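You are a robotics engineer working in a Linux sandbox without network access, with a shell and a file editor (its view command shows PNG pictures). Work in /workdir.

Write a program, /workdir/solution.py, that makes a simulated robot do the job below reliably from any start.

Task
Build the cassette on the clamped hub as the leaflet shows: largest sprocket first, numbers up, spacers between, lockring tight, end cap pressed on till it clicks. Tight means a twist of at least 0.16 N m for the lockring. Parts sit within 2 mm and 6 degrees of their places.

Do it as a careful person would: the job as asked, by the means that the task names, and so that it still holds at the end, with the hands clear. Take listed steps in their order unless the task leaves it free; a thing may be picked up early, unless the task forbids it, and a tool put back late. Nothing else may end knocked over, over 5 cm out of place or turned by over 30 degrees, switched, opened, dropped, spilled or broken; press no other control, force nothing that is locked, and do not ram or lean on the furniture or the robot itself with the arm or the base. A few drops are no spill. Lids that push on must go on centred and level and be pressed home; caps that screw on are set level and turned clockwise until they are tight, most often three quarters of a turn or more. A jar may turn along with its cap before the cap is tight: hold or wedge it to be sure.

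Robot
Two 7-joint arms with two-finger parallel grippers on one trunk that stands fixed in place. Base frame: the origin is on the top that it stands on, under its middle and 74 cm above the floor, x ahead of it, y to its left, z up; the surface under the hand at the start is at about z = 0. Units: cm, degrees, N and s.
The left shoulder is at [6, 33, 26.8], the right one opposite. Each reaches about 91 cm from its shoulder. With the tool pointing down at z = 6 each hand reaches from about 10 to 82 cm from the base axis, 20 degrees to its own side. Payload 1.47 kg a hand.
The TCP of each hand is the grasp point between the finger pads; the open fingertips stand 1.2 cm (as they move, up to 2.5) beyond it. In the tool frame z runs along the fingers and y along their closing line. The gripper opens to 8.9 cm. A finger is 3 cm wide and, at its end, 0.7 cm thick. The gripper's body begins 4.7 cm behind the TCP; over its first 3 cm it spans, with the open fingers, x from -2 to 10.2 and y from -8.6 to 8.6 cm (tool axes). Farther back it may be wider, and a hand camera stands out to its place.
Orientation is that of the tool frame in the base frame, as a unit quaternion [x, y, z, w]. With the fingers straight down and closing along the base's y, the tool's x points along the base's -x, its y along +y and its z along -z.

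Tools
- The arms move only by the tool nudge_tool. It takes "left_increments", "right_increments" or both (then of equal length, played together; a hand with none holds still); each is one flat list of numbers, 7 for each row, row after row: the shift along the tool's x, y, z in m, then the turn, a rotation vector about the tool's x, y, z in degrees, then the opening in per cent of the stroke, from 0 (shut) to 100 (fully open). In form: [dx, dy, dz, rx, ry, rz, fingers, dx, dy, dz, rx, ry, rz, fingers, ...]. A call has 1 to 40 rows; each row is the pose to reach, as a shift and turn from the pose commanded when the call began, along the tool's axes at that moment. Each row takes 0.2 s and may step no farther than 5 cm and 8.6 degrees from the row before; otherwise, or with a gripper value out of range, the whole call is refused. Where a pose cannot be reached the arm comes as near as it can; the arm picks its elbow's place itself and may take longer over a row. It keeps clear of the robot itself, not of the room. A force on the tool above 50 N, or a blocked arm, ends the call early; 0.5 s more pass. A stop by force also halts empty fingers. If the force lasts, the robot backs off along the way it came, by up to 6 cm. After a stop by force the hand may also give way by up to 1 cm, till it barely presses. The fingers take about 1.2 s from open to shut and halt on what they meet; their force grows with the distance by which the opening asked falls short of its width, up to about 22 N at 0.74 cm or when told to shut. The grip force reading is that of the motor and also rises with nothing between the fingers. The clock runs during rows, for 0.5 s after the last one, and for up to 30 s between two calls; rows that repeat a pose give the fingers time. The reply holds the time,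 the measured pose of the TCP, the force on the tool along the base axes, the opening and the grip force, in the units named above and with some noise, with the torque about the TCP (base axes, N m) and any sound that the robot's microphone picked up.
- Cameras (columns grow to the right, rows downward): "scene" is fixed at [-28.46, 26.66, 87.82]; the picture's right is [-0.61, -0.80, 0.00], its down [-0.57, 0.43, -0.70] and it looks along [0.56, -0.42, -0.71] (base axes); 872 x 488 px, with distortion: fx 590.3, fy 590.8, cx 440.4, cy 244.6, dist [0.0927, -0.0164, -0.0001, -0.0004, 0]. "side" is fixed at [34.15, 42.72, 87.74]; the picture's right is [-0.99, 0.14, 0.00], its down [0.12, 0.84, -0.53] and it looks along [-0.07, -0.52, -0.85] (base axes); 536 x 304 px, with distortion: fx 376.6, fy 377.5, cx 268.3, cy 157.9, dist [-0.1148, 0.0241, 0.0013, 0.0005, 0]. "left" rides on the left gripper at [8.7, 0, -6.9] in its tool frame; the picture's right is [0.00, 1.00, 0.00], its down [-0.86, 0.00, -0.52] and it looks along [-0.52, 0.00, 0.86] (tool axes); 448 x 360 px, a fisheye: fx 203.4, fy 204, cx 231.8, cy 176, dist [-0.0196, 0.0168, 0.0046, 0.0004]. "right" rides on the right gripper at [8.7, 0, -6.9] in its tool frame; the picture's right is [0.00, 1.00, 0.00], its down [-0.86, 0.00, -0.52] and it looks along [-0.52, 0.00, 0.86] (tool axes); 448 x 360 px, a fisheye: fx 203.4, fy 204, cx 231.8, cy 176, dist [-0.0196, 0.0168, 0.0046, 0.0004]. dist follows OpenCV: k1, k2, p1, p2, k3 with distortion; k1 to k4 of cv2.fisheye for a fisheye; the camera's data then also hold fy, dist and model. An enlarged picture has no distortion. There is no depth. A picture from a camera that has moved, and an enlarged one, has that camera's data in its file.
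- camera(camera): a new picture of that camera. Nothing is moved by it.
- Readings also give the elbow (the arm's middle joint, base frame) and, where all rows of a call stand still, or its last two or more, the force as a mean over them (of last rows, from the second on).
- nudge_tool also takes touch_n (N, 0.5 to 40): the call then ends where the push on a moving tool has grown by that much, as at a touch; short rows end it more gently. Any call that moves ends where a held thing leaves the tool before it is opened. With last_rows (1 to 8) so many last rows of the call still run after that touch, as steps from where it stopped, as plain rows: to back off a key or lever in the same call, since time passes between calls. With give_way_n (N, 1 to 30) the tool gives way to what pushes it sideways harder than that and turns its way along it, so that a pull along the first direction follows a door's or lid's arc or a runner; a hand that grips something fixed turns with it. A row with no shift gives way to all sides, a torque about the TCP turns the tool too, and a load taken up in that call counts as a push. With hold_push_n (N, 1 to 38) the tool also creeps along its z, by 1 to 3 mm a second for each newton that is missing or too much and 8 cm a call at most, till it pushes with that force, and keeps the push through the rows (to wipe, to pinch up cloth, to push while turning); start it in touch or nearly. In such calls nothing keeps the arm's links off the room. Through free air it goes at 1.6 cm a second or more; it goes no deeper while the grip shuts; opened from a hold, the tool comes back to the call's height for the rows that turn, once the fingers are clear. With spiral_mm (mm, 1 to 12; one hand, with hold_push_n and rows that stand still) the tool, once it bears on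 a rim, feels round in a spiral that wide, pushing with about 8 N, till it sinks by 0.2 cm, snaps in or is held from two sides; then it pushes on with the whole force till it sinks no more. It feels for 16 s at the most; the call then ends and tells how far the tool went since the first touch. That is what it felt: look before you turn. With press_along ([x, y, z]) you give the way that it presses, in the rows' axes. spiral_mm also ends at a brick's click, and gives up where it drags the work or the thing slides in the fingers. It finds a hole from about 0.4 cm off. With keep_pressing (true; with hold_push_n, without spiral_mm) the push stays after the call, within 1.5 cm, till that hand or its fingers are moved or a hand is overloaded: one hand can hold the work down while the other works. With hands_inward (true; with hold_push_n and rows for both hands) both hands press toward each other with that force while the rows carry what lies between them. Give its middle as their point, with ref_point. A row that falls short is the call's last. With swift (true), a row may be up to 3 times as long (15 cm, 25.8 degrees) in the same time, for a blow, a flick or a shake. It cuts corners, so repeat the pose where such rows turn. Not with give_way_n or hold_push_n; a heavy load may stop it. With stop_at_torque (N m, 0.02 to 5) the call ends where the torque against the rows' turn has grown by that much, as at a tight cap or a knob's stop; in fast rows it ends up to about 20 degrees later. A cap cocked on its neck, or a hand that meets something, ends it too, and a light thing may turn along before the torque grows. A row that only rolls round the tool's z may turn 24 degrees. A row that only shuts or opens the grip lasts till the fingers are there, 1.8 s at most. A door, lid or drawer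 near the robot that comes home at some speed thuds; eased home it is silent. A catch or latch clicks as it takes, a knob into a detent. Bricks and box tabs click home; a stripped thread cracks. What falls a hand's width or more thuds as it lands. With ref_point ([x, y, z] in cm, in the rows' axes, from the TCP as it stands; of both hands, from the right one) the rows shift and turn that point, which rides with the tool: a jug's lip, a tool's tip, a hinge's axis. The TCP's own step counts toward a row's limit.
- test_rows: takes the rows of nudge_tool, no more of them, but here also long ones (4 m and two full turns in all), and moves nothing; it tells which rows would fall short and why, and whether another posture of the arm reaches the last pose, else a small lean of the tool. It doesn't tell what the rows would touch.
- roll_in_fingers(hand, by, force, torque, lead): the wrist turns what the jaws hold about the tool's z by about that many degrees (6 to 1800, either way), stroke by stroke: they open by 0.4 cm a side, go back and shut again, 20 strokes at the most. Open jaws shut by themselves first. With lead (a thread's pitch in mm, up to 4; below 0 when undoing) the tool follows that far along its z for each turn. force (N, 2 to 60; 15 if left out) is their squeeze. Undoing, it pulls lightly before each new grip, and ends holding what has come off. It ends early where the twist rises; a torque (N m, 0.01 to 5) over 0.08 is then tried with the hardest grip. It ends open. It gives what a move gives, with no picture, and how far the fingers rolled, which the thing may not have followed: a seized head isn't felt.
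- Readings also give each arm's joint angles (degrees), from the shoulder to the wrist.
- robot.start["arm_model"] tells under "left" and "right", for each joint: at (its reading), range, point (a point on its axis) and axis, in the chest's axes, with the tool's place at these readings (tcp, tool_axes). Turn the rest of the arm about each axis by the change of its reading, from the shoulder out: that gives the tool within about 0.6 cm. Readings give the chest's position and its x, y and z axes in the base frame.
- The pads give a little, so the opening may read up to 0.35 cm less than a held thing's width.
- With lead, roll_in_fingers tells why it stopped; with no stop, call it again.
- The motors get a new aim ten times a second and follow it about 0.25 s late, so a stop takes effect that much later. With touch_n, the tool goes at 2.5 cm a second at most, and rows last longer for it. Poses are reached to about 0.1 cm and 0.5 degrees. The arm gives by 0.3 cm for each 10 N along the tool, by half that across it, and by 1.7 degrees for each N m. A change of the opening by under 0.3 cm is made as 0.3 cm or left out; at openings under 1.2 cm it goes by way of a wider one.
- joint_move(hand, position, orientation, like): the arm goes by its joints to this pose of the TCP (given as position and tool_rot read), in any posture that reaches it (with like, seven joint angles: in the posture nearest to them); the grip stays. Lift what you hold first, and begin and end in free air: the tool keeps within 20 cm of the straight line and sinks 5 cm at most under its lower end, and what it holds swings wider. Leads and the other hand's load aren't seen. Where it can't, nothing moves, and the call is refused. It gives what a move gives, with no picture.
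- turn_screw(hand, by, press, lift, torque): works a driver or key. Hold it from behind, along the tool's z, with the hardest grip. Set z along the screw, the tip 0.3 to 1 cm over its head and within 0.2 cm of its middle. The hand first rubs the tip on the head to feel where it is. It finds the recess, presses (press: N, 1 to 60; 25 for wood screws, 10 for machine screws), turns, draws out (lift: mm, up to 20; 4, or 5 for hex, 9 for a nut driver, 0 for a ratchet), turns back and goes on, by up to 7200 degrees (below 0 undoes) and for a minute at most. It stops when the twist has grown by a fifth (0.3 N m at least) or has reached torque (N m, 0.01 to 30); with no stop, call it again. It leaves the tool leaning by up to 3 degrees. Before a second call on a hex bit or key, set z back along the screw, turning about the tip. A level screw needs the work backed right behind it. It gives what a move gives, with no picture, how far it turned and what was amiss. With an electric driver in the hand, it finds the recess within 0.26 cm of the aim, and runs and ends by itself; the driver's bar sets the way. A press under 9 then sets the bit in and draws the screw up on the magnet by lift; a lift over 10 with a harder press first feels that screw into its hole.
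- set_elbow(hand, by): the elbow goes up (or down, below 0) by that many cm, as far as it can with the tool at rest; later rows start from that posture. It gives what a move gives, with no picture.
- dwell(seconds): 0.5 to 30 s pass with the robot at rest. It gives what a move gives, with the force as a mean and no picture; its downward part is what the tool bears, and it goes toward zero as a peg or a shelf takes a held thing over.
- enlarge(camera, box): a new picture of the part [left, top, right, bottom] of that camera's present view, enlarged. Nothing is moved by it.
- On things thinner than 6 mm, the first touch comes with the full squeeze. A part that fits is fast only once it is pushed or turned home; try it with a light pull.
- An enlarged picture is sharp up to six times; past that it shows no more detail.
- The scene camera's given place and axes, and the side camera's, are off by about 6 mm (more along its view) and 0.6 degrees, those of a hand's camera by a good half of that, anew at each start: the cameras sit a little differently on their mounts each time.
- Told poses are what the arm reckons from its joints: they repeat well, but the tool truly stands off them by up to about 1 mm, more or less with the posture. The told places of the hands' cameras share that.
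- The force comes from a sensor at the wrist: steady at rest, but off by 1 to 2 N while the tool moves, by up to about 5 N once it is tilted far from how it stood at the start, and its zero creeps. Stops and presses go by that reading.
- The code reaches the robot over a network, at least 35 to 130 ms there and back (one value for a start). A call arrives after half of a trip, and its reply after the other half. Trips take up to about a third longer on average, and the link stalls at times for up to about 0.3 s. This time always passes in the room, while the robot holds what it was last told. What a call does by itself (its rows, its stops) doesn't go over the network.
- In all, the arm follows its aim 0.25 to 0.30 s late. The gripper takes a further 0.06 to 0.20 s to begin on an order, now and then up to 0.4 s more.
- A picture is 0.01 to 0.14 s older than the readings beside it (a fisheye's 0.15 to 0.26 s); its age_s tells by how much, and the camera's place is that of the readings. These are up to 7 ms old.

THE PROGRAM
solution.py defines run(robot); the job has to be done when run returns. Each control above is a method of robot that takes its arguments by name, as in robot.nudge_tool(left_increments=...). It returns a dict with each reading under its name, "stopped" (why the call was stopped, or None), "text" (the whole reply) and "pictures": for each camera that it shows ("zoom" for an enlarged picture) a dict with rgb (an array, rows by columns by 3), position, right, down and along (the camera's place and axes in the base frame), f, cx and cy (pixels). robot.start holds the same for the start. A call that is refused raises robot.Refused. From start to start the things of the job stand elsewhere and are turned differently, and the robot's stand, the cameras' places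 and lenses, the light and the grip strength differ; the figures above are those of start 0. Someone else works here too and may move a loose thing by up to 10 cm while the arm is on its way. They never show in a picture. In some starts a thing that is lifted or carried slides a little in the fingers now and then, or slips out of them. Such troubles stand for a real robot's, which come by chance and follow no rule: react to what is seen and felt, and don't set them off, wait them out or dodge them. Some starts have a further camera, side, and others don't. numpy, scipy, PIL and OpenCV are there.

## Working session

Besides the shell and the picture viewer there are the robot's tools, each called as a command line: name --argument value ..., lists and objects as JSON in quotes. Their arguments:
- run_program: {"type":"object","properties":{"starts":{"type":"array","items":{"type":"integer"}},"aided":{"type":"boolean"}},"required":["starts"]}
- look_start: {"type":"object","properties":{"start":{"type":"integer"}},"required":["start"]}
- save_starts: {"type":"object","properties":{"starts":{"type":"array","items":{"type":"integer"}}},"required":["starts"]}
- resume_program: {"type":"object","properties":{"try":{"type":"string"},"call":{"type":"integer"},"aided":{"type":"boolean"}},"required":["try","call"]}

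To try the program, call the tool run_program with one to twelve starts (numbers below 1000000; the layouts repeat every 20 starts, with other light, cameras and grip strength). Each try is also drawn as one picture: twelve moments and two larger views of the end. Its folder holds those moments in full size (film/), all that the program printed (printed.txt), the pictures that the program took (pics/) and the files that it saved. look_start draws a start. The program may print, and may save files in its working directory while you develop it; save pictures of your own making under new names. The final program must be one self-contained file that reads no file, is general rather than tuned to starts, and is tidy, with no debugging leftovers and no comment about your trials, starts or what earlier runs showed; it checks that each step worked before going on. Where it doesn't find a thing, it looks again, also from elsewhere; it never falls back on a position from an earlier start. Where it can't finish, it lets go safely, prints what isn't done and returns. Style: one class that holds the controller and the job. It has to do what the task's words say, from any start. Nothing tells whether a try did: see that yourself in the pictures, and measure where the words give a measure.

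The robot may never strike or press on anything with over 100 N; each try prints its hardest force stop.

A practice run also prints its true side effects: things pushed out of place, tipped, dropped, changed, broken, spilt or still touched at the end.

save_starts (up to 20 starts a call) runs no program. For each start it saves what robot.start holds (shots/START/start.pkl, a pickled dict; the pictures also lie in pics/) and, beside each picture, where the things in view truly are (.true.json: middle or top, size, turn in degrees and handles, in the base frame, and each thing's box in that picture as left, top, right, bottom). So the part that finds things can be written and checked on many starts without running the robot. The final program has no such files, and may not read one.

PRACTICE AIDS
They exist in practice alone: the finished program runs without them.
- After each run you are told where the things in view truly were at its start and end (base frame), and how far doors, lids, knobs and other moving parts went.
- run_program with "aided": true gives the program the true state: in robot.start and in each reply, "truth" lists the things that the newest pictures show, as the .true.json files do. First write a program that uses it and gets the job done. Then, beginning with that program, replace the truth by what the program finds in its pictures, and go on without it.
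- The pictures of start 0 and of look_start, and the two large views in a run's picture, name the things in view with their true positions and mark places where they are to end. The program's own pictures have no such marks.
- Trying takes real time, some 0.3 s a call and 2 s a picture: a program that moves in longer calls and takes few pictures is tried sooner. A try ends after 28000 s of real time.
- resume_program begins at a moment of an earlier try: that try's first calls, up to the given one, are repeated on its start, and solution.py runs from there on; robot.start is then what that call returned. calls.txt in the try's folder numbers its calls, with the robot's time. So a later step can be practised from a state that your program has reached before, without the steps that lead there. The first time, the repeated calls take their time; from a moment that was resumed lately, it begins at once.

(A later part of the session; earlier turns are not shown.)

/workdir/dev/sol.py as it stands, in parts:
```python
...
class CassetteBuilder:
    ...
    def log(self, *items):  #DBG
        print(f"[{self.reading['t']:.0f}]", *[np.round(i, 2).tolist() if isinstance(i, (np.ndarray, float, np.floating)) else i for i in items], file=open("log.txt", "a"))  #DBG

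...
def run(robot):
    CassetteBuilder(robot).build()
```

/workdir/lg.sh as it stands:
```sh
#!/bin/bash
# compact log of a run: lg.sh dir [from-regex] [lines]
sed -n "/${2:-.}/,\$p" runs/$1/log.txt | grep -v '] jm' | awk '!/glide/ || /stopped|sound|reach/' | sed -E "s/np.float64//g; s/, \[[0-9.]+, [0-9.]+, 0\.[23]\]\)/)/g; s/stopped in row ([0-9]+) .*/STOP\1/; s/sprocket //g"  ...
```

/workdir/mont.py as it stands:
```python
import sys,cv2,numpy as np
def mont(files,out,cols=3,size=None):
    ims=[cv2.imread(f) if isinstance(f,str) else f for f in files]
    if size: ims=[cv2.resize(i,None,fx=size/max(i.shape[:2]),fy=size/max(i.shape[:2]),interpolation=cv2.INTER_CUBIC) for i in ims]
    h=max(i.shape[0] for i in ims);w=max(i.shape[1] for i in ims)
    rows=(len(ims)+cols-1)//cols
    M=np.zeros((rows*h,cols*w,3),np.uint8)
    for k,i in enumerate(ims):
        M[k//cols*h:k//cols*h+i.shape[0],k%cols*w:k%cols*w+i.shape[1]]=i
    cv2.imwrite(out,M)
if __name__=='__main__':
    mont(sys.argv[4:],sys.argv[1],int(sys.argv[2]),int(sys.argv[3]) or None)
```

```bash
cd /workdir; grep -h -o "stopped in row [0-9]* .*" runs/036_start203/log.txt | sed -E 's/[0-9]+/N/g' | cut -c1-60 | sort | uniq -c; grep -n "jm" runs/036_start203/log.txt | grep -v None | cut -c1-300; head -5 runs/036_start203/calls.txt; python3 - <<'E'
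import re
for l in open('runs/036_start203/log.txt'):
    m=re.search(r"F \[([^\]]*)\]",l)
    if m:
        f=[float(x) for x in m.group(1).split(',')]
        if sum(x*x for x in f)**.5>14: print(l[:260].rstrip())
E
```

```text
      5 stopped in row N (left hand): it sank and bears again, or is
     18 stopped in row N (left hand): the force on the tool changed 
      1 stopped in row N (right hand): it sank and bears again, or i
     12 stopped in row N (right hand): the force on the tool changed
      1 stopped in row N (right hand): the held thing left the tool;
294:[355] jm right [31.37, 15.76, 31.63] [-11.82, -22.48, 69.4, 121.01, 26.14, 38.01, -127.17] dq 19.49 stopped (right hand): the force on the tool passed its limit at 60 N (the readings are from after the stop); the commanded pose is now the measured one
1 0.9 s nudge_tool
2 1.7 s nudge_tool
3 4.2 s joint_move
4 5.7 s joint_move
5 6.6 s nudge_tool
```

```bash
cd /workdir; sed -n 275,315p runs/036_start203/log.txt | cut -c1-260
```

```text
[332] glide left [28.23, 0.1, 15.59] err [-0.01, 0.0, 0.05] w 0.16 F [0.0, 0.2, 0.5]  []
[334] glide left [28.23, 0.1, 14.19] err [0.04, 0.0, -0.04] w 0.16 F [0.2, 0.4, 0.6]  []
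[336] thread [0.04, 0.0, -0.04] 0.55
[336] thread [0.04, 0.0, -0.04] 0.55
[336] glide left [28.23, 0.1, 14.19] err [0.03, 0.0, -0.03] w 0.16 F [0.1, 0.4, 0.5]  []
[337] glide left [28.23, 0.1, 14.19] err [0.02, 0.01, -0.13] w 0.9 F [0.3, 0.5, -3.8]  []
[339] glide left [30.3, 3.67, 14.56] err [0.04, 0.01, 0.04] w 0.82 F [-0.2, 0.4, 0.8]  []
[340] glide left [30.3, 3.67, 19.56] err [-0.04, -0.02, -0.0] w 0.82 F [0.0, 0.1, 1.1]  []
[342] jm left [25.55, 46.69, 44.29] [-35.0, -40.0, 0.0, 115.0, 0.0, 105.0, -61.2] dq 1.0 None
[344] glide right [28.77, -6.52, 25.59] err [-0.02, 0.02, -0.03] w 3.98 F [0.1, -0.7, 0.1]  []
[345] jm right [25.81, -4.03, 22.0] [-2.33, -36.87, 49.82, 138.89, 29.27, 69.62, -129.93] dq 3.43 None
[347] glide right [25.81, -4.03, 22.0] err [0.01, -0.04, 0.02] w 3.98 F [0.2, -0.3, -0.1]  []
[348] glide right [25.81, -4.03, 18.41] err [-0.1, -0.05, 0.03] w 3.98 F [0.3, -0.3, 0.0]  []
[349] glide right [25.81, -4.03, 13.9] err [0.02, -0.03, 0.36] w 3.43 F [-0.4, -1.9, 3.0] stopped in row 13 (right hand): the force on the tool changed by as mu []
[352] press 11.85 0.0 None
[352] glide right [25.83, -4.06, 20.0] err [0.0, -0.01, -2.77] w 3.82 F [0.0, -0.3, -0.1] stopped in row 2 (right hand): the held thing left the tool; the comma []
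[353] STEP spacer 3
[353] send {'left': 84, 'right': 7}
[353] glide right [25.83, -4.07, 17.23] err [0.01, 0.01, 0.0] w 5.19 F [0.4, -0.3, -0.4]  []
[355] jm right [31.37, 15.76, 31.63] [-11.82, -22.48, 69.4, 121.01, 26.14, 38.01, -127.17] dq 19.49 stopped (right hand): the force on the tool passed its limit at 60 N (the readings are from after the stop); the commanded pose is now the measured one
[357] jm right [25.55, -46.69, 44.29] [-35.0, -40.0, 0.0, 115.0, 0.0, 105.0, -120.0] dq 0.8 None
[359] glide left [25.55, 46.69, 44.29] err [-0.03, 0.03, 0.02] w 5.19 F [0.1, 0.0, 0.2]  []
[361] jm left [43.51, 15.29, 38.53] [-50.09, -42.69, 55.87, 109.07, 23.49, 85.37, -25.34] dq 2.89 None
[363] jm left [32.89, -15.19, 12.13] [-64.19, -45.38, 111.24, 103.14, 46.69, 65.75, 11.23] dq 0.52 None
[365] glide left [32.89, -15.19, 12.13] err [0.01, -0.04, -0.01] w 5.19 F [-0.3, 0.2, 0.3]  []
[366] glide left [32.89, -15.19, 8.13] err [0.01, 0.03, -0.09] w 5.19 F [-0.1, 0.0, 0.3]  []
[367] take spacer left 0 340 [32.75, -15.22, 2.65] [-0.13, -0.03, -0.2] 0.92
[367] glide left [32.75, -15.22, 7.92] err [-0.0, 0.01, -0.0] w 5.19 F [0.0, -0.1, 0.5]  []
[368] glide left [32.75, -15.22, 3.92] err [-0.0, 0.02, -0.0] w 5.19 F [-0.2, 0.0, 0.6]  []
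[371] glide left [32.75, -15.22, 3.92] err [-0.02, 0.03, -0.02] w 4.1 F [0.0, 0.0, 0.9]  []
[373] glide left [32.75, -15.22, 9.42] err [0.01, 0.02, 0.02] w 4.1 F [-0.1, 0.1, 0.3]  []
[374] jm left [32.36, -10.76, 29.0] [-43.63, -46.48, 74.87, 108.09, 54.07, 81.58, -5.17] dq 2.78 None
[376] jm left [25.88, -4.1, 21.88] [-31.43, -55.94, 70.95, 123.46, 51.8, 85.23, -19.12] dq 3.14 None
[377] glide left [25.88, -4.1, 21.88] err [0.01, 0.01, 0.0] w 4.1 F [0.1, -0.1, 0.6]  []
[378] glide left [25.88, -4.1, 19.38] err [0.03, 0.04, -0.01] w 4.1 F [-0.1, -0.3, 0.7]  []
[379] in hand spacer slide [0.07, -0.0, -0.05] [-0.05, 0.03] 0.9
[379] stack [0.02, -0.0, -0.01] 0.47
[379] glide left [25.86, -4.05, 16.53] err [-0.08, -0.07, 0.09] w 4.1 F [-0.2, -0.1, 0.2]  []
[382] glide left [25.86, -4.05, 13.94] err [0.02, -0.06, 1.71] w 4.1 F [0.0, 0.2, 0.6] stopped in row 7 (left hand): the force on the tool changed by as much []
[384] thread [0.02, -0.06, 1.71] 0.6
[384] glide left [25.88, -4.11, 15.65] err [-0.07, 0.12, -0.51] w 4.1 F [-0.6, 0.3, 1.1] stopped in row 3 (left hand): it sank and bears again, or is held from []
```

```bash
cd /workdir; grep -n -B6 LOST runs/036_start204/log.txt | cut -c1-230; grep -n -B6 LOST runs/036_start205/log.txt | cut -c1-230; ./lg.sh 036_start208 "STEP spacer 4" 100 | grep -v "thread\|stack" | head -70
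```

```text
58-[66] hold 0 right (0, 1)
59-[66] standing 0 [47.52, -8.37, 7.8] [-0.14, 0.03, 0.1] [0.0, -0.06, 0.13] [-0.13, 0.19, 0.0] 0.65
60-[66] glide right [47.93, -8.37, 18.83] err [-0.01, -0.03, 0.03] w 1.6 F [-0.5, 0.3, -0.2]  []
61-[68] glide right [47.76, -8.37, 14.13] err [-0.06, 0.04, -0.02] w 1.6 F [-0.4, 0.1, 0.3]  []
62-[70] glide right [47.76, -8.37, 14.13] err [-0.06, 0.03, -0.02] w 0.2 F [-0.5, 0.3, 0.3]  []
63-[72] glide right [48.06, -8.37, 22.12] err [-0.02, 0.01, -0.0] w 0.0 F [-0.4, 0.1, 0.1] stopped in row 7 (right hand): the held thing left the tool; the comma []
64:[73] LOST right [48.04, -8.36, 22.12] 0.0 stopped in row 7 (right hand): the held thing left the tool; the commanded pose is now the measured one 
1189-[1846] glide left [17.24, -10.11, 10.12] err [0.02, 0.04, 0.06] w 3.48 F [-0.9, -0.3, -0.7]  []
1190-[1847] glide left [19.54, -10.11, 6.84] err [0.04, 0.03, 0.01] w 3.48 F [-0.7, -0.5, -1.0]  []
1191-[1848] take end cap left -35 180 [22.46, -10.22, 1.9] [0.01, -0.11, -0.1] 0.83
1192-[1848] glide left [19.55, -10.22, 6.75] err [-0.03, -0.01, -0.01] w 3.48 F [-0.5, -1.0, -1.1]  []
1193-[1849] glide left [21.84, -10.22, 3.47] err [0.03, -0.0, 0.05] w 3.48 F [-1.0, -0.2, -1.1]  []
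1194-[1852] glide left [21.84, -10.22, 3.47] err [0.02, -0.0, 0.05] w 0.0 F [-0.9, -0.3, -1.1]  []
1195:[1853] LOST left [21.86, -10.22, 3.52] 0.0 None 
[469] STEP spacer 4
[469] send {'left': 103, 'right': 104}
[482] take spacer left 0 200 [17.38, -9.16, 2.91] [0.05, -0.32, 0.06] 0.15
[482] TROUBLE spacer 4 the spacer is not where it was seen
[487] STEP spacer 4
[487] send {'left': 0, 'right': 0}
[491] send {'left': 133, 'right': 102}
[505] take spacer right 0 40 [28.73, 12.89, 2.75] [-0.07, -0.02, -0.1] 0.94
[516] in hand spacer slide [-0.04, -0.05, -0.03] [-0.01, -0.58] 0.86
[518] glide right [25.9, 0.98, 14.37] err [-0.05, 0.01, 0.94] w 4.12 F [0.6, 0.5, 0.3] STOP9
[520] glide right [25.85, 0.99, 15.31] err [0.0, -0.04, 0.0] w 4.07 F [-0.2, 0.1, 0.4] STOP3
[527] in hand spacer slide [0.03, 0.0, -0.01] [17.27, 5.55] 0.83
[529] glide right [25.54, 0.85, 14.72] err [-0.05, 0.04, 0.52] w 4.12 F [0.1, -0.2, 0.2] STOP9
[538] glide right [25.79, 1.01, 14.6] err [0.06, 0.01, 2.19] w 3.75 F [0.2, -1.9, 1.4] STOP7
[540] press 12.54 1.83 None
[547] glide right [25.79, 1.01, 14.6] err [-0.04, 0.03, 1.42] w 3.73 F [-0.4, -0.4, -0.3] STOP9
[555] glide right [25.86, 1.04, 14.6] err [0.11, -0.04, 0.98] w 3.8 F [0.6, 0.3, -1.5] STOP4
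[557] press 12.54 0.62 (array([0., 0., 0.]), 0)
[564] glide right [25.79, 1.01, 14.6] err [0.04, 0.02, 2.0] w 3.8 F [0.6, -0.1, 0.6] STOP7
[572] glide right [25.99, 0.84, 14.6] err [-0.04, 0.01, 1.22] w 3.8 F [0.0, -3.3, -0.1] STOP4
[573] press 12.54 0.86 (array([0., 0., 0.]), 0)
[582] glide right [25.79, 1.01, 14.6] err [0.07, 0.02, 2.1] w 4.0 F [0.3, -0.4, -0.3] STOP7
[590] glide right [25.93, 1.02, 14.6] err [0.0, -0.01, 2.0] w 3.96 F [-0.4, -0.9, 1.1] STOP4
[591] press 12.54 1.64 (array([0., 0., 0.]), 0)
[591] glide right [25.93, 1.01, 20.0] err [0.0, -0.03, -0.05] w 3.73 F [-0.1, -0.6, -0.3] STOP2
[592] TROUBLE spacer 4 the spacer does not go home
[595] STEP spacer 4
[601] glide left [25.92, 0.98, 14.6] err [0.06, -0.08, 1.27] w 3.84 F [0.6, -0.9, 0.6] STOP9
[603] press 12.54 0.91 None
[611] glide left [25.92, 0.98, 14.6] err [0.05, 0.04, 0.11] w 3.73 F [0.1, -0.1, 1.9] STOP11
[620] glide left [26.09, 0.97, 14.6] err [-0.01, 0.02, 0.12] w 3.8 F [-0.7, -1.2, -1.3] STOP3
[621] press 12.54 -0.24 (array([0., 0., 0.]), 0)
[623] STEP 20-tooth sprocket
[623] send {'left': 162, 'right': 174}
[629] hold 5 left (20, 1)
[629] standing 5 [22.34, -20.71, 4.68] [1.49, 2.7, -0.2] [0.32, 0.19, 4.39] [-4.38, -0.53, 0.32] 0.09
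[629] TROUBLE 20-tooth the plate is not in its slot
[634] STEP 20-tooth sprocket
[634] send {'left': 0, 'right': 0}
[638] send {'left': 0, 'right': 0}
[642] send {'left': 0, 'right': 0}
[646] send {'left': 0, 'right': 0}
[650] rack [25.26, 25.13, 2.0] 4.64 0.48
[650] send {'left': 0, 'right': 75}
[653] rack [25.85, 25.16, 2.0] 4.68 0.5
[653] send {'left': 0, 'right': 0}
[658] rack [11.74, -18.26, 2.0] 12.39 0.44
[658] send {'left': 9999, 'right': 0}
[669] REFUSED right [-44.7, 76.29, -109.05, 110.03, -41.03, 133.27, 119.44] it found no way there; nothing moved
[676] rack [12.15, -18.08, 2.0] 12.05 0.44
[676] racked [8, 6, 5, 7, 9] [1.399999976158142, 1.2999999523162842, 1.309999942779541, 1.3899999856948853, 1.440000057220459]
[676] send {'left': 138, 'right': 161}
[693] hold 5 left (-10, 1)
[693] standing 5 [37.02, 25.94, 4.79] [1.74, 0.01, -0.08] [0.18, -0.52, 2.38] [8.55, -32.18, 104.1] 0.09
[693] TROUBLE 20-tooth the plate is not in its slot
[695] STEP 20-tooth sprocket
[695] send {'left': 0, 'right': 0}
[700] send {'left': 0, 'right': 0}
[705] send {'left': 0, 'right': 0}
[708] send {'left': 0, 'right': 0}
[712] rack [25.25, 25.1, 2.0] 4.65 0.52
[712] send {'left': 0, 'right': 84}
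[715] rack [25.85, 25.16, 2.0] 4.63 0.5
[715] send {'left': 0, 'right': 0}
[720] rack [11.73, -18.3, 2.0] 12.43 0.41
[720] send {'left': 9999, 'right': 0}
[728] rack [12.12, -17.91, 2.0] 13.17 0.48
[728] racked [8, 6, 9, 7, 5] [1.399999976158142, 1.309999942779541, 1.4500000476837158, 1.3700000047683716, 1.309999942779541]
[728] send {'left': 138, 'right': 147}
[740] hold 5 left (-10, 1)
```

View /workdir/runs/036_start208/film.png

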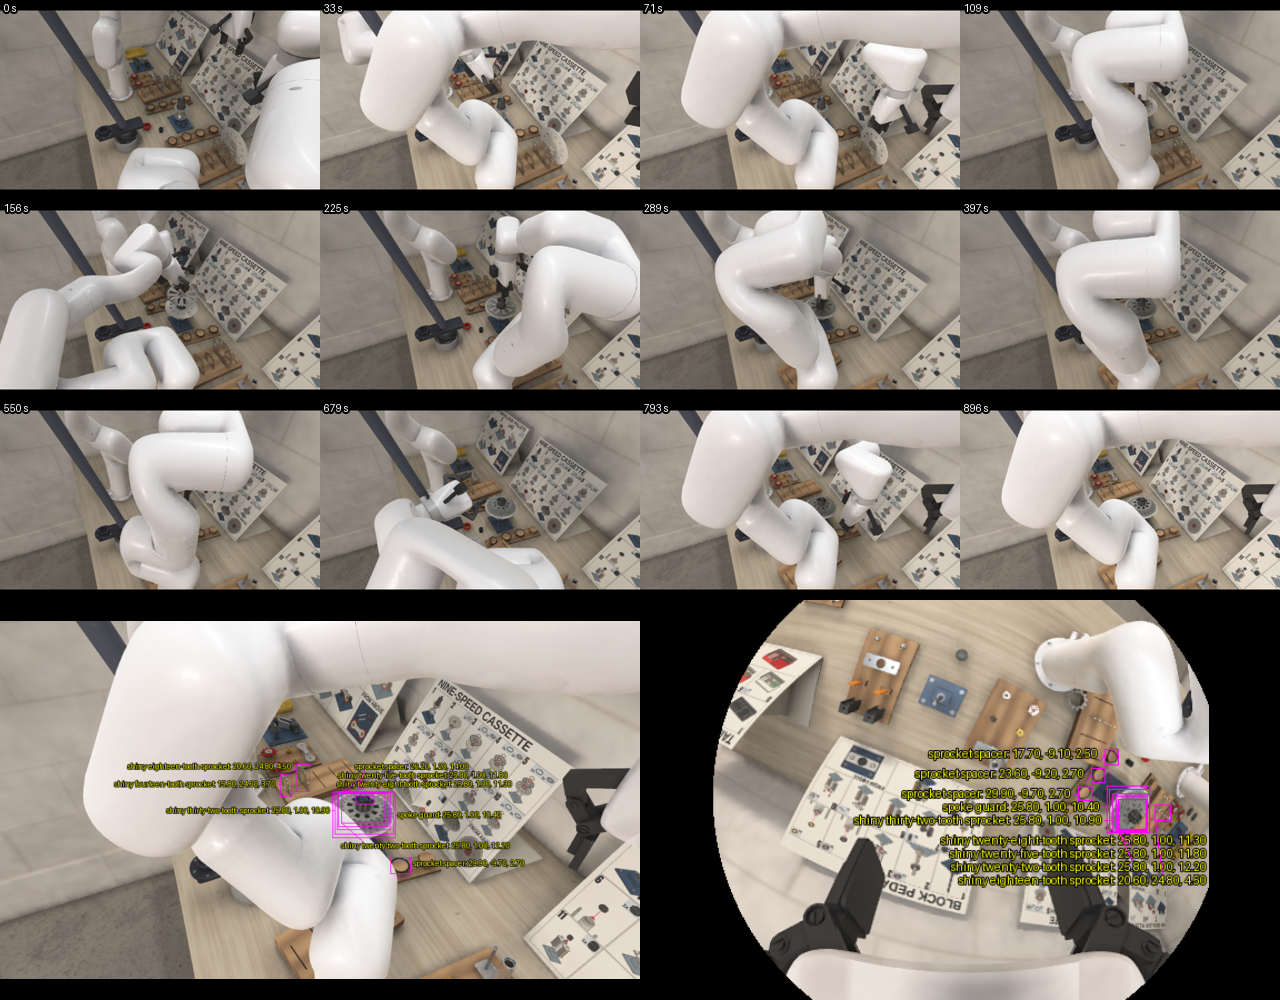

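```bash
cd /workdir; ls runs/036_start208/pics | grep png | wc -l; ls runs/036_start208/film; grep -n enlarge runs/036_start208/calls.txt | tr '\n' ' ' | sed 's/ s enlarge//g'; ./lg.sh 036_start208 "STEP 28" 200 | grep -v "thread\|stack" | grep -v "glide.*STOP" | head -60
```

```text
92
00_0s.png
01_33s.png
02_71s.png
03_109s.png
04_156s.png
05_225s.png
06_289s.png
07_397s.png
08_550s.png
09_679s.png
10_793s.png
11_896s.png
6:6 6.9 10:10 13.1 13:13 15.5 16:16 17.4 17:17 17.5 20:20 21.8 21:21 21.9 25:25 26.9 26:26 27.0 29:29 31.5 30:30 31.6 34:34 35.8 39:39 42.6 43:43 47.2 50:50 59.2 57:57 69.6 70:70 87.3 73:73 90.0 91:91 113.9 107:107 140.0 120:120 157.1 123:123 159.8 146:146 196.8 156:156 208.1 157:157 208.2 178:178 238.8 191:191 256.7 194:194 259.6 216:216 299.8 226:226 310.2 227:227 310.4 245:245 334.9 258:258 353.9 261:261 356.6 282:282 387.4 292:292 398.6 293:293 398.7 311:311 427.6 324:324 446.4 327:327 449.1 351:351 482.6 358:358 491.4 367:367 505.1 377:377 516.2 378:378 516.4 383:383 527.2 384:384 527.3 453:453 629.0 459:459 638.1 463:463 641.9 467:467 646.0 471:471 649.6 475:475 653.4 479:479 657.7 489:489 676.2 497:497 693.0 502:502 700.1 506:506 705.0 510:510 708.2 514:514 711.8 518:518 715.5 522:522 719.6 528:528 727.8 535:535 740.1 541:541 750.8 545:545 754.4 549:549 759.4 553:553 763.0 557:557 766.7 561:561 773.2 567:567 783.2 574:574 794.3 580:580 806.0 584:584 810.9 588:588 814.3 592:592 817.9 596:596 822.0 600:600 826.1 607:607 839.0 615:615 849.8 620:620 856.9 624:624 860.6 628:628 864.7 632:632 869.9 636:636 873.6 640:640 877.8 646:646 885.5 652:652 893.5 [225] STEP 28-tooth sprocket
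[225] send {'left': 129, 'right': 164}
[239] hold 2 left (0, 1)
[239] standing 2 [30.74, -23.22, 6.44] [0.18, -0.02, -0.05] [0.01, -0.25, 0.03] [-0.03, 0.08, 0.0] 0.79
[257] in hand 2 slide [-1.02, 0.07, 0.29] [0.42, -11.69, 0.34] 0.72
[257] feed 2 [-0.97, -0.14, 17.34] 12.24
[260] in hand 2 slide [0.01, 0.05, -0.0] [0.51, -0.09, 0.21] 0.69
[260] feed 2 [0.0, -0.01, 15.75] 0.16
[277] glide left [26.22, 10.73, 19.66] err [-0.05, 0.01, -4.73] w 0.81 F [1.0, 3.1, 2.9]  ["left hand out of reach, approached as far as the arm can: row 1 (row 1: the arm would meet the robot's body; short by 
[289] press 11.42 0.02 None
[290] STEP spacer 2
[290] send {'left': 39, 'right': 39}
[300] take spacer left 0 180 [35.37, 12.44, 2.71] [0.11, 0.06, -0.14] 0.92
[310] in hand spacer slide [0.02, -0.01, -0.05] [0.21, 0.31] 0.93
[325] press 11.67 0.03 None
[327] STEP 25-tooth sprocket
[327] send {'left': 162, 'right': 161}
[335] hold 3 right (-20, 1)
[335] standing 3 [25.28, 25.3, 5.87] [-0.41, -0.01, -0.02] [-0.01, 0.23, -4.18] [4.35, -2.07, 0.06] 0.81
[354] in hand 3 slide [-0.09, 0.04, -0.1] [1.26, 0.3, -0.4] 0.61
[354] feed 3 [-0.01, 0.06, 17.34] -2.53
[356] in hand 3 slide [0.01, -0.03, 0.05] [-0.41, 0.0, 1.54] 0.6
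[356] feed 3 [0.04, 0.06, 15.67] 0.08
[376] press 11.85 0.02 None
[377] STEP spacer 3
[377] send {'left': 45, 'right': 45}
[387] take spacer right 0 300 [36.28, -10.13, 2.8] [-0.18, 0.02, -0.05] 0.94
[398] in hand spacer slide [-0.01, -0.05, 0.02] [-0.43, 0.01] 0.93
[419] press 12.1 -0.02 None
[420] STEP 22-tooth sprocket
[420] send {'left': 138, 'right': 150}
[428] hold 4 left (-10, 1)
[428] standing 4 [30.31, 25.34, 5.19] [-0.16, -0.36, -0.08] [-0.03, -0.06, -2.17] [1.99, 2.27, 0.0] 0.82
[446] in hand 4 slide [-0.08, 0.04, -0.07] [1.04, 0.07, 0.62] 0.62
[446] feed 4 [0.06, 0.09, 17.31] 2.14
[449] in hand 4 slide [0.02, -0.03, -0.0] [-2.22, -0.11, -2.49] 0.52
[449] feed 4 [0.05, -0.02, 15.68] 0.04
[468] press 12.28 -0.02 None
[469] STEP spacer 4
[469] send {'left': 103, 'right': 104}
[482] take spacer left 0 200 [17.38, -9.16, 2.91] [0.05, -0.32, 0.06] 0.15
[482] TROUBLE spacer 4 the spacer is not where it was seen
[487] STEP spacer 4
[487] send {'left': 0, 'right': 0}
[491] send {'left': 133, 'right': 102}
[505] take spacer right 0 40 [28.73, 12.89, 2.75] [-0.07, -0.02, -0.1] 0.94
[516] in hand spacer slide [-0.04, -0.05, -0.03] [-0.01, -0.58] 0.86
[527] in hand spacer slide [0.03, 0.0, -0.01] [17.27, 5.55] 0.83
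[540] press 12.54 1.83 None
[557] press 12.54 0.62 (array([0., 0., 0.]), 0)
[573] press 12.54 0.86 (array([0., 0., 0.]), 0)
[591] press 12.54 1.64 (array([0., 0., 0.]), 0)
[592] TROUBLE spacer 4 the spacer does not go home
[595] STEP spacer 4
[603] press 12.54 0.91 None
[621] press 12.54 -0.24 (array([0., 0., 0.]), 0)
[623] STEP 20-tooth sprocket
[623] send {'left': 162, 'right': 174}
[629] hold 5 left (20, 1)
[629] standing 5 [22.34, -20.71, 4.68] [1.49, 2.7, -0.2] [0.32, 0.19, 4.39] [-4.38, -0.53, 0.32] 0.09
```

```bash
cd /workdir; ls runs/036_start208/pics/*zoom.png | sed -n '30,56p' | xargs -n1 basename | tr '\n' ' '; python3 - <<'E'
import glob,subprocess
F=sorted(glob.glob('runs/036_start208/pics/*_zoom.png'))
idx=[14,24,34,39,43,46,47,50,51,52,53,57]
print([F[i] for i in idx])
subprocess.run(['python3','mont.py','v/a.png','4','400']+[F[i] for i in idx])
E
```

```text
261_zoom.png 262_zoom.png 281_zoom.png 295_zoom.png 298_zoom.png 321_zoom.png 332_zoom.png 333_zoom.png 352_zoom.png 366_zoom.png 369_zoom.png 394_zoom.png 401_zoom.png 411_zoom.png 421_zoom.png 422_zoom.png 428_zoom.png 429_zoom.png 501_zoom.png 507_zoom.png 511_zoom.png 516_zoom.png 520_zoom.png 524_zoom.png 528_zoom.png 539_zoom.png 548_zoom.png ['runs/036_start208/pics/060_zoom.png', 'runs/036_start208/pics/185_zoom.png', 'runs/036_start208/pics/321_zoom.png', 'runs/036_start208/pics/369_zoom.png', 'runs/036_start208/pics/421_zoom.png', 'runs/036_start208/pics/429_zoom.png', 'runs/036_start208/pics/501_zoom.png', 'runs/036_start208/pics/516_zoom.png', 'runs/036_start208/pics/520_zoom.png', 'runs/036_start208/pics/524_zoom.png', 'runs/036_start208/pics/528_zoom.png', 'runs/036_start208/pics/557_zoom.png']
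```

View /workdir/v/a.png

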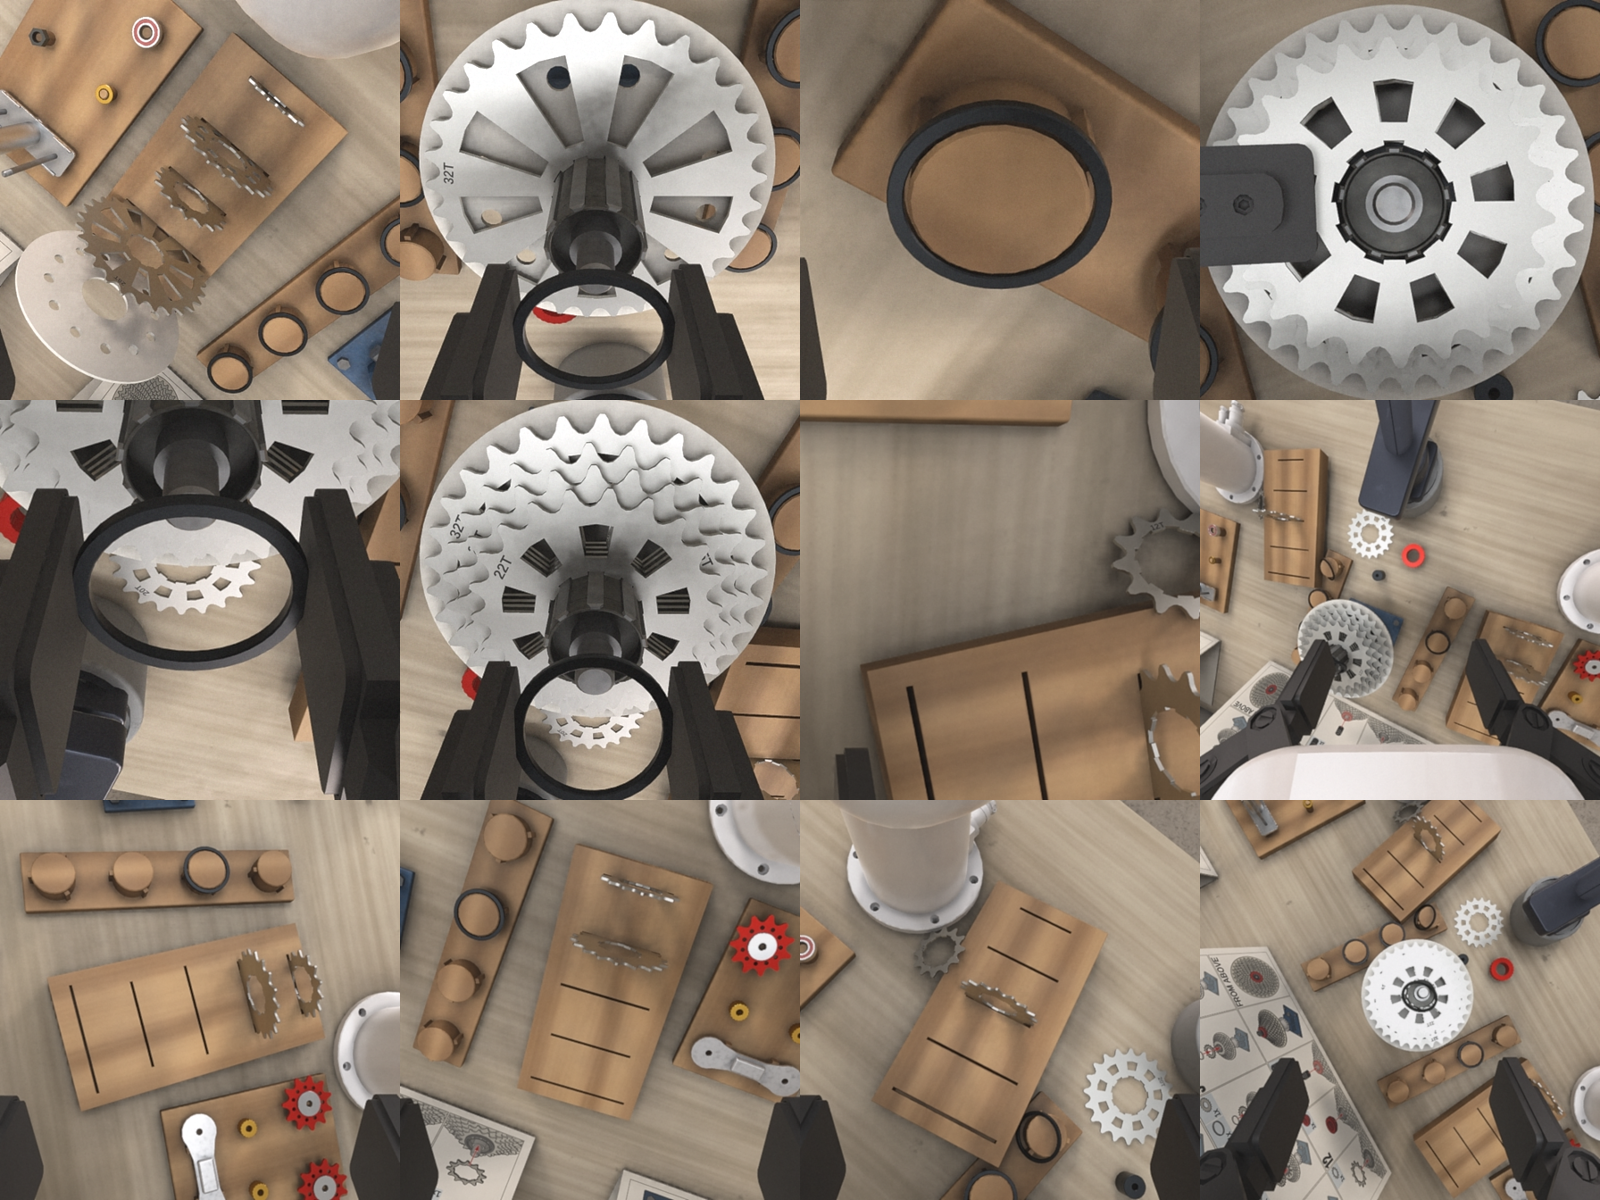

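```bash
cd /workdir; awk -F'[][]' '$2>=238 && $2<=258' runs/036_start208/log.txt | cut -c1-220; echo; python3 - <<'E'
import re,glob
for f in sorted(glob.glob('runs/036_start2*/log.txt')):
    L=open(f).read().split('\n'); out=[]
    for i,l in enumerate(L):
        if '] standing' in l and i+4<len(L) and all('glide' in L[i+j] for j in (1,2,3,4)):
            k=l.split()[2]; F=[eval(re.search(r"F (\[[^\]]*\])",L[i+j]).group(1)) for j in (2,3,4)]
            lean=re.findall(r"\[([^\]]*)\]",l)[3].split(',')[2]
            out.append(f"{k}:l{float(lean):.0f} dFx{F[1][0]-F[0][0]:.1f} dFz{F[2][2]-F[0][2]:.1f}")
    print(f[14:17],' | '.join(out))
E
```

```text
[239] hold 2 left (0, 1)
[239] standing 2 [30.74, -23.22, 6.44] [0.18, -0.02, -0.05] [0.01, -0.25, 0.03] [-0.03, 0.08, 0.0] 0.79
[239] glide left [31.09, -23.21, 16.26] err [0.03, -0.02, -0.03] w 1.61 F [-0.2, 0.2, 0.6]  []
[240] glide left [30.92, -23.22, 11.56] err [-0.0, -0.02, 0.01] w 1.61 F [-0.2, 0.0, 0.6]  []
[243] glide left [30.92, -23.22, 11.56] err [-0.04, -0.03, 0.01] w 0.16 F [-1.5, -0.1, 0.6]  []
[244] glide left [31.21, -23.21, 19.56] err [-0.04, -0.04, -0.04] w 0.16 F [-0.5, -0.1, -4.9]  []
[246] jm left [28.52, -8.78, 38.46] [28.35, -10.55, 16.25, 109.51, 37.64, 76.17, -31.9] dq 4.45 None
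[248] jm left [26.81, 6.01, 20.45] [25.9, -11.57, -18.53, 164.51, 84.07, 83.28, -63.2] dq 0.8 None
[250] glide left [26.81, 6.01, 20.45] err [-0.02, 0.02, 0.02] w 0.16 F [0.3, 2.4, 2.2]  []
[251] glide left [26.81, 6.01, 17.75] err [0.01, 0.02, -0.05] w 0.16 F [0.6, 2.5, 2.0]  []
[252] glide right [25.55, -46.69, 44.29] err [-0.01, 0.01, -0.01] w 8.88 F [0.0, -0.5, -0.6]  []
[254] jm right [22.16, 2.33, 25.59] [-0.65, -48.74, 67.36, 130.94, 14.52, 66.58, 74.56] dq 0.72 None
[256] glide right [22.16, 2.33, 25.59] err [0.0, -0.02, 0.01] w 8.88 F [0.6, -0.2, -0.2]  []
[257] in hand 2 slide [-1.02, 0.07, 0.29] [0.42, -11.69, 0.34] 0.72
[257] feed 2 [-0.97, -0.14, 17.34] 12.24
[257] glide left [26.64, 6.46, 17.69] err [-0.03, 0.03, 0.03] w 0.16 F [0.9, 2.9, 2.4]  []
[258] glide left [26.64, 6.46, 16.09] err [-0.0, -0.01, 0.0] w 0.16 F [1.0, 2.9, 2.7]  []

200 0:l-0 dFx-1.8 dFz-0.1 | 1:l0 dFx-1.5 dFz-1.8 | 2:l0 dFx-0.8 dFz-1.2 | 3:l-0 dFx-0.1 dFz-0.7 | 4:l0 dFx-1.6 dFz-0.9 | 5:l0 dFx-1.1 dFz-0.5 | 6:l0 dFx-0.4 dFz-0.2 | 6:l-4 dFx0.4 dFz-0.7 | 7:l0 dFx-1.6 dFz-0.8 | 8:l-2 dFx0.0 dFz-0.2
201 0:l-0 dFx-0.9 dFz-0.4 | 1:l0 dFx-2.2 dFz-6.8
202 0:l-4 dFx1.0 dFz-0.2 | 1:l0 dFx-2.4 dFz-6.9
203 0:l-0 dFx-1.5 dFz-0.6 | 1:l0 dFx-2.1 dFz-0.9 | 2:l0 dFx-0.9 dFz-1.0 | 3:l0 dFx-1.8 dFz-0.9 | 4:l0 dFx-0.5 dFz-0.6 | 5:l-0 dFx-1.0 dFz-0.9 | 6:l-0 dFx-0.1 dFz-0.5 | 7:l0 dFx-0.1 dFz-0.8
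204 0:l0 dFx-0.1 dFz-0.2
205 0:l-0 dFx-0.5 dFz-0.6 | 1:l0 dFx-0.3 dFz-1.5 | 2:l0 dFx0.1 dFz-0.7 | 3:l0 dFx-0.3 dFz-0.8 | 4:l0 dFx0.3 dFz-0.6 | 4:l-2 dFx0.0 dFz-0.7 | 5:l0 dFx0.0 dFz-0.4 | 6:l-0 dFx0.4 dFz-0.5 | 7:l-2 dFx-0.2 dFz-0.4 | 8:l-2 dFx0.4 dFz0.1 | 9:l-2 dFx-0.2 dFz-0.3
206 0:l0 dFx-0.2 dFz-0.3 | 1:l0 dFx0.2 dFz-1.2 | 2:l0 dFx1.4 dFz-1.3 | 3:l0 dFx0.8 dFz-1.1 | 4:l0 dFx1.2 dFz-0.5 | 5:l0 dFx1.4 dFz-0.9 | 6:l-2 dFx0.6 dFz-0.5 | 7:l0 dFx1.4 dFz-0.4 | 8:l-2 dFx0.5 dFz-0.2 | 9:l-2 dFx0.8 dFz0.0
207 0:l-0 dFx-0.4 dFz-0.3 | 1:l0 dFx-1.3 dFz-1.1 | 2:l0 dFx1.6 dFz-1.2 | 3:l0 dFx1.6 dFz-1.0 | 4:l-0 dFx1.2 dFz-1.0 | 5:l-2 dFx0.9 dFz-0.5 | 6:l-2 dFx1.6 dFz-0.6 | 7:l-2 dFx0.8 dFz-0.6 | 8:l-2 dFx0.0 dFz-0.1 | 8:l0 dFx0.2 dFz-0.3 | 9:l-2 dFx0.6 dFz-0.3 | 9:l0 dFx0.1 dFz-0.4
208 0:l-0 dFx-1.7 dFz-0.4 | 1:l0 dFx-1.6 dFz-1.0 | 2:l0 dFx-1.3 dFz-5.5 | 3:l-4 dFx0.0 dFz-0.7 | 4:l-2 dFx-0.8 dFz-1.0
209 0:l-0 dFx0.2 dFz-0.4 | 1:l0 dFx0.4 dFz-1.3 | 2:l0 dFx-0.2 dFz-1.0 | 3:l0 dFx0.9 dFz-0.7 | 4:l0 dFx0.5 dFz-0.8 | 5:l0 dFx-0.1 dFz-0.2 | 6:l-2 dFx0.6 dFz-0.7 | 7:l0 dFx0.9 dFz-0.3 | 8:l-2 dFx0.3 dFz-0.4 | 9:l-2 dFx0.7 dFz-0.1 | 9:l0 dFx0.2 dFz0.0
210 0:l1 dFx-1.1 dFz-0.4 | 1:l0 dFx0.0 dFz-1.1 | 2:l0 dFx-0.1 dFz-1.0 | 3:l-0 dFx-0.1 dFz-1.0 | 4:l0 dFx-1.7 dFz-0.6 | 5:l0 dFx-1.1 dFz-0.2 | 6:l-0 dFx-0.7 dFz-0.7
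211 0:l0 dFx-0.7 dFz-0.2 | 1:l0 dFx0.7 dFz-1.1 | 2:l0 dFx0.8 dFz-1.2 | 3:l0 dFx1.5 dFz-0.9 | 4:l-2 dFx1.8 dFz-0.4 | 5:l-0 dFx0.0 dFz-0.3 | 6:l-2 dFx-0.1 dFz-0.6 | 7:l-2 dFx0.8 dFz-0.3 | 8:l-2 dFx0.5 dFz-0.1 | 8:l-0 dFx-0.1 dFz-0.3 | 8:l-0 dFx0.3 dFz-0.4 | 9:l-2 dFx0.8 dFz-0.4
```

```bash
cd /workdir; ./lg.sh 036_start210 "STEP 18" 48 230; echo; ./lg.sh 036_start205 "STEP 16" 40 230
```

```text
[602] STEP 18-tooth sprocket
[602] send {'left': 20, 'right': 0}
[612] hold 6 right (0, -1)
[612] standing 6 [25.47, 29.43, 4.39] [0.13, 0.19, -0.09] [-0.01, 0.33, -0.07] [0.07, -0.17, -0.0] 0.82
[630] in hand 6 slide [-0.06, -0.01, 0.12] [0.3, -0.19, 0.09] 0.53
[632] in hand 6 slide [0.01, -0.02, -0.04] [-0.2, -0.01, 0.15] 0.48
[641] in hand 6 slide [0.04, -0.01, 0.0] [0.26, 0.05, -0.16] 0.62
[641] stack [0.03, -0.02, 0.03] 0.52
[644] in hand 6 slide [-0.05, 0.05, 0.03] [-0.08, 0.06, 0.05] 0.66
[644] stack [0.06, 0.02, 0.0] 0.49
[645] glide left [35.92, 5.95, 14.14] err [0.08, -0.05, 2.0] w 7.73 F [0.5, -0.5, 0.0] STOP6
[647] thread [0.08, -0.05, 2.0] 1.58
[664] thread [-0.25, 0.26, 1.78] 1.58
[665] in hand 6 slide [-0.03, 0.01, -0.17] [-1.05, 1.09, 1.01] 0.68
[665] stack [0.07, -0.02, 0.03] 0.48
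[667] glide left [35.96, 5.87, 14.0] err [-0.02, 0.0, 1.99] w 7.68 F [0.1, -0.8, 0.1] STOP4
[669] thread [-0.03, 0.01, 1.99] 1.58
[686] thread [-0.08, -0.13, 1.72] 1.58
[687] in hand 6 slide [-0.0, 0.02, -0.25] [-0.94, 0.6, 0.98] 0.67
[687] stack [0.06, -0.04, 0.05] 0.47
[689] glide left [35.96, 5.84, 13.77] err [-0.03, -0.13, 1.95] w 7.68 F [0.5, -0.7, -0.4] STOP4
[690] thread [-0.03, -0.14, 1.95] 1.58
[708] thread [0.57, -0.54, 1.42] 1.58
[715] glide left [35.9, 5.95, 15.2] err [0.05, -0.0, 2.07] w 3.89 F [0.1, 0.0, 0.5] STOP5
[717] press 13.16 1.71 None
[722] on hub 6 [0.25, -0.52, 0.43] [1.43, -9.84] 18.16 0.23
[722] on hub 6 [0.52, -0.6, 1.19] [16.68, -15.39] 0.07 0.63
[738] glide left [35.9, 5.95, 15.14] err [0.03, -0.03, 2.11] w 3.89 F [0.8, -0.2, 0.4] STOP5
[747] glide left [35.53, 6.48, 15.14] err [0.03, 0.03, 1.92] w 3.89 F [0.4, -0.1, -0.2] STOP4
[748] press 13.16 1.5 (array([-0.52344248,  0.6022548 , -0.        ]), (0.06915655905999074))
[753] on hub 6 [0.38, -0.31, 1.19] [17.39, -14.42] 0.9 0.62
[761] glide left [35.9, 5.95, 15.08] err [0.0, -0.01, 1.97] w 3.91 F [0.9, -0.1, -0.2] STOP6
[769] glide left [35.63, 6.23, 15.08] err [0.16, -0.01, 1.97] w 3.91 F [0.3, 0.1, 0.0] STOP4
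[770] press 13.16 1.49 (array([-0.38056267,  0.31385444, -0.        ]), (0.9045790434941239))
[776] on hub 6 [0.48, -0.23, 1.31] [17.25, -7.46] -0.91 0.59
[785] glide left [35.9, 5.95, 15.02] err [0.05, -0.07, 2.05] w 3.89 F [0.2, -0.3, -0.1] STOP6
[793] glide left [35.51, 6.09, 15.02] err [0.09, -0.01, 2.03] w 3.89 F [0.1, -0.1, -0.1] STOP4
[794] press 13.16 1.49 (array([-0.48361835,  0.22741504, -0.        ]), (-0.9126237819252196))
[799] on hub 6 [0.45, -0.41, 1.25] [17.65, -14.07] -1.75 0.61
[806] glide left [35.9, 5.95, 14.96] err [0.0, -0.06, 2.12] w 3.91 F [0.4, -0.4, -0.2] STOP6
[815] glide left [35.57, 6.35, 14.96] err [0.06, -0.09, 2.1] w 3.91 F [0.2, 0.2, 0.4] STOP4
[816] press 13.16 1.5 (array([-0.44779045,  0.41291941, -0.        ]), (-1.7490654204011093))
[821] on hub 6 [0.38, -0.31, 1.22] [17.55, -14.59] -0.35 0.59
[829] glide left [35.9, 5.95, 14.9] err [0.02, -0.04, 2.16] w 3.91 F [1.0, -0.2, 0.1] STOP6
[837] glide left [35.59, 6.27, 14.9] err [0.09, -0.08, 2.16] w 3.91 F [0.7, 0.1, 0.2] STOP5
[838] press 13.16 1.5 (array([-0.3759068 ,  0.31292477, -0.        ]), (-0.35029609067561296))
[843] on hub 6 [0.31, -0.27, 1.17] [17.29, -14.32] 0.15 0.58
[843] TROUBLE 18-tooth the plate does not go home

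[1021] STEP 16-tooth sprocket
[1021] send {'left': 20, 'right': 57}
[1032] hold 7 left (10, -1)
[1032] standing 7 [28.26, -32.61, 4.0] [-0.26, -0.16, -0.07] [-0.05, -0.17, -2.21] [2.38, 2.05, 0.01] 0.8
[1050] in hand 7 slide [0.13, 0.03, -0.19] [-0.06, 0.23, -0.31] 0.46
[1053] in hand 7 slide [-0.0, -0.04, 0.04] [-0.05, -0.3, 0.57] 0.48
[1063] in hand 7 slide [0.05, 0.0, 0.0] [0.14, -0.38, 0.07] 0.63
[1063] stack [-0.01, 0.12, 0.07] 0.43
[1066] in hand 7 slide [0.01, -0.05, -0.0] [0.17, 0.54, -0.1] 0.69
[1066] stack [-0.04, 0.15, 0.08] 0.4
[1068] glide right [30.82, -8.84, 14.92] err [0.03, 0.0, 1.53] w 6.89 F [0.0, 0.2, 0.1] STOP5
[1070] thread [0.03, 0.0, 1.53] 1.15
[1070] glide right [30.85, -8.84, 16.45] err [-0.14, 0.08, -0.39] w 6.89 F [0.3, 0.0, -0.3] STOP3
[1085] thread [-0.09, 0.08, 1.14] 1.15
[1092] glide right [30.84, -8.95, 15.64] err [0.07, 0.09, 1.67] w 3.89 F [-0.3, -0.2, 0.6] STOP5
[1094] press 13.59 1.31 None
[1099] on hub 7 [-0.07, 0.12, 1.24] [3.29, 8.47] 3.03 0.61
[1106] glide right [30.84, -8.95, 15.58] err [0.12, 0.07, 1.74] w 3.89 F [-0.3, 0.1, 0.8] STOP6
[1114] glide right [31.13, -9.05, 15.58] err [0.01, 0.03, 1.75] w 3.89 F [0.0, -0.3, 0.3] STOP4
[1115] press 13.59 1.33 (array([ 0.07460072, -0.11817196, -0.        ]), (3.028309924508733))
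[1120] on hub 7 [0.54, 0.05, 0.59] [-5.1, -17.97] 13.68 0.2
[1120] on hub 7 [0.75, 0.5, 1.01] [16.41, 14.37] -2.16 0.59
[1136] glide right [30.84, -8.95, 15.52] err [0.03, 0.03, 1.86] w 2.95 F [0.7, -0.5, 2.4] STOP6
[1145] glide right [30.22, -9.45, 15.52] err [0.09, 0.09, 1.8] w 3.89 F [0.2, 0.2, 0.4] STOP4
[1146] press 13.59 1.32 (array([-0.7502313 , -0.49745763, -0.        ]), (-2.156156660898432))
[1152] on hub 7 [0.28, 0.3, 1.08] [-13.61, -3.29] 7.95 0.2
[1152] on hub 7 [0.73, 0.62, 0.82] [15.08, 14.13] -1.33 0.54
[1168] glide right [30.84, -8.95, 15.46] err [0.05, 0.08, 1.88] w 3.91 F [-0.3, 0.3, 0.4] STOP6
[1177] glide right [30.22, -9.52, 15.46] err [0.12, 0.0, 1.66] w 3.91 F [0.1, 0.0, 0.6] STOP5
[1179] press 13.59 1.12 (array([-0.73258438, -0.62090493, -0.        ]), (-1.3316151294943666))
[1184] on hub 7 [0.48, 0.36, 0.85] [14.21, 11.44] -0.19 0.59
[1194] glide right [30.84, -8.95, 15.4] err [0.11, 0.06, 1.7] w 3.84 F [0.3, 0.2, 0.7] STOP6
[1203] glide right [30.52, -9.33, 15.4] err [0.13, 0.05, 1.69] w 3.89 F [-0.5, 0.1, 0.6] STOP5
[1204] press 13.59 1.09 (array([-0.47813167, -0.364331  , -0.        ]), (-0.18552903597367276))
[1210] on hub 7 [0.31, 0.26, 0.91] [14.82, 12.83] 0.52 0.6
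[1216] glide right [30.84, -8.95, 15.34] err [0.06, 0.06, 1.76] w 3.84 F [0.2, -0.2, 0.4] STOP7
[1225] glide right [30.7, -9.16, 15.34] err [0.05, 0.0, 1.76] w 3.84 F [-0.5, -0.1, 1.0] STOP5
[1226] press 13.59 1.1 (array([-0.308149  , -0.25778397, -0.        ]), (0.5187685865278695))
[1231] on hub 7 [0.27, 0.23, 1.04] [1.56, 2.35] 0.32 0.68
[1231] TROUBLE 16-tooth the plate does not go home
```

```bash
cd /workdir; python3 - <<'E'
import re,glob
for f in sorted(glob.glob('runs/036_start2*/log.txt')):
    T=open(f).read()
    for name in ('18','16','14','12'):
        m=re.search(r"STEP %s-tooth(.*?)(STEP spacer|STEP lockring|\Z)"%name,T,re.S)
        if not m: continue
        s=m.group(1)
        th=re.findall(r"thread \[([^\]]*)\] (\S+)",s)
        th=[x for i,x in enumerate(th) if i==0 or x!=th[i-1]]
        print(f[14:17],name,' '.join(f"[{a.replace(' ','')}]" for a,b in th[:8]),th[0][1] if th else '', 'press',re.findall(r"press \S+ (\S+)",s)[:5])
E
```

```text
200 18 [0.01,-0.01,0.33] 1.58 press ['-0.04']
200 16 [0.02,-0.04,1.38] [-0.0,0.06,0.26] 1.15 press ['-0.01']
200 14 [0.01,-0.06,0.21] 0.71 press ['-0.07']
200 12   press []
203 18 [0.04,-0.02,1.72] [-0.03,0.04,0.4] 1.58 press ['-0.03']
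203 16 [0.01,0.02,1.31] [-0.06,0.02,0.22] 1.15 press ['-0.08']
203 14   press []
205 18 [0.07,0.04,1.69] [-0.01,-0.09,0.12] 1.58 press ['-0.04']
205 16 [0.03,0.0,1.53] [-0.09,0.08,1.14] 1.15 press ['1.31', '1.33', '1.32', '1.12', '1.09']
205 14 [0.04,-0.02,0.85] [-0.01,-0.01,0.19] 0.71 press ['-0.09']
205 12 [0.08,0.03,0.4] 0.45 press ['0.16']
206 18 [-0.0,0.04,0.22] 1.58 press ['-0.04']
206 16 [0.1,-0.03,1.36] [0.03,-0.02,0.22] 1.15 press ['-0.07']
206 14 [0.08,0.03,0.94] [-0.05,0.02,0.22] 0.71 press ['-0.07']
206 12 [0.02,0.07,0.26] 0.45 press ['-0.08']
207 18 [0.02,-0.03,1.7] [-0.06,0.03,0.18] 1.58 press ['-0.05']
207 16 [0.04,0.03,1.55] [-0.03,0.0,0.23] 1.15 press ['-0.06']
207 14 [0.01,0.02,0.13] 0.71 press ['-0.04']
207 12 [0.03,0.03,0.28] 0.45 press ['-0.02']
209 18 [0.03,0.02,0.24] 1.58 press ['-0.01']
209 16 [0.04,-0.04,3.67] [-0.13,-0.16,3.42] [0.02,0.01,1.19] [-0.03,-0.17,0.51] 1.15 press ['-0.28']
209 14 [0.14,-0.05,0.87] [0.01,-0.03,-0.08] 0.71 press ['-0.27']
209 12 [-0.03,0.04,0.05] 0.45 press ['-0.39']
210 18 [0.08,-0.05,2.0] [-0.25,0.26,1.78] [-0.03,0.01,1.99] [-0.08,-0.13,1.72] [-0.03,-0.14,1.95] [0.57,-0.54,1.42] 1.58 press ['1.71', '1.5', '1.49', '1.49', '1.5']
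211 18 [0.03,0.02,0.23] 1.58 press ['-0.05']
211 16 [-0.01,0.04,0.18] 1.15 press ['-0.06']
211 14 [0.02,0.03,0.23] 0.71 press ['-0.07']
211 12 [0.05,-0.03,0.44] 0.45 press ['-0.08']
```

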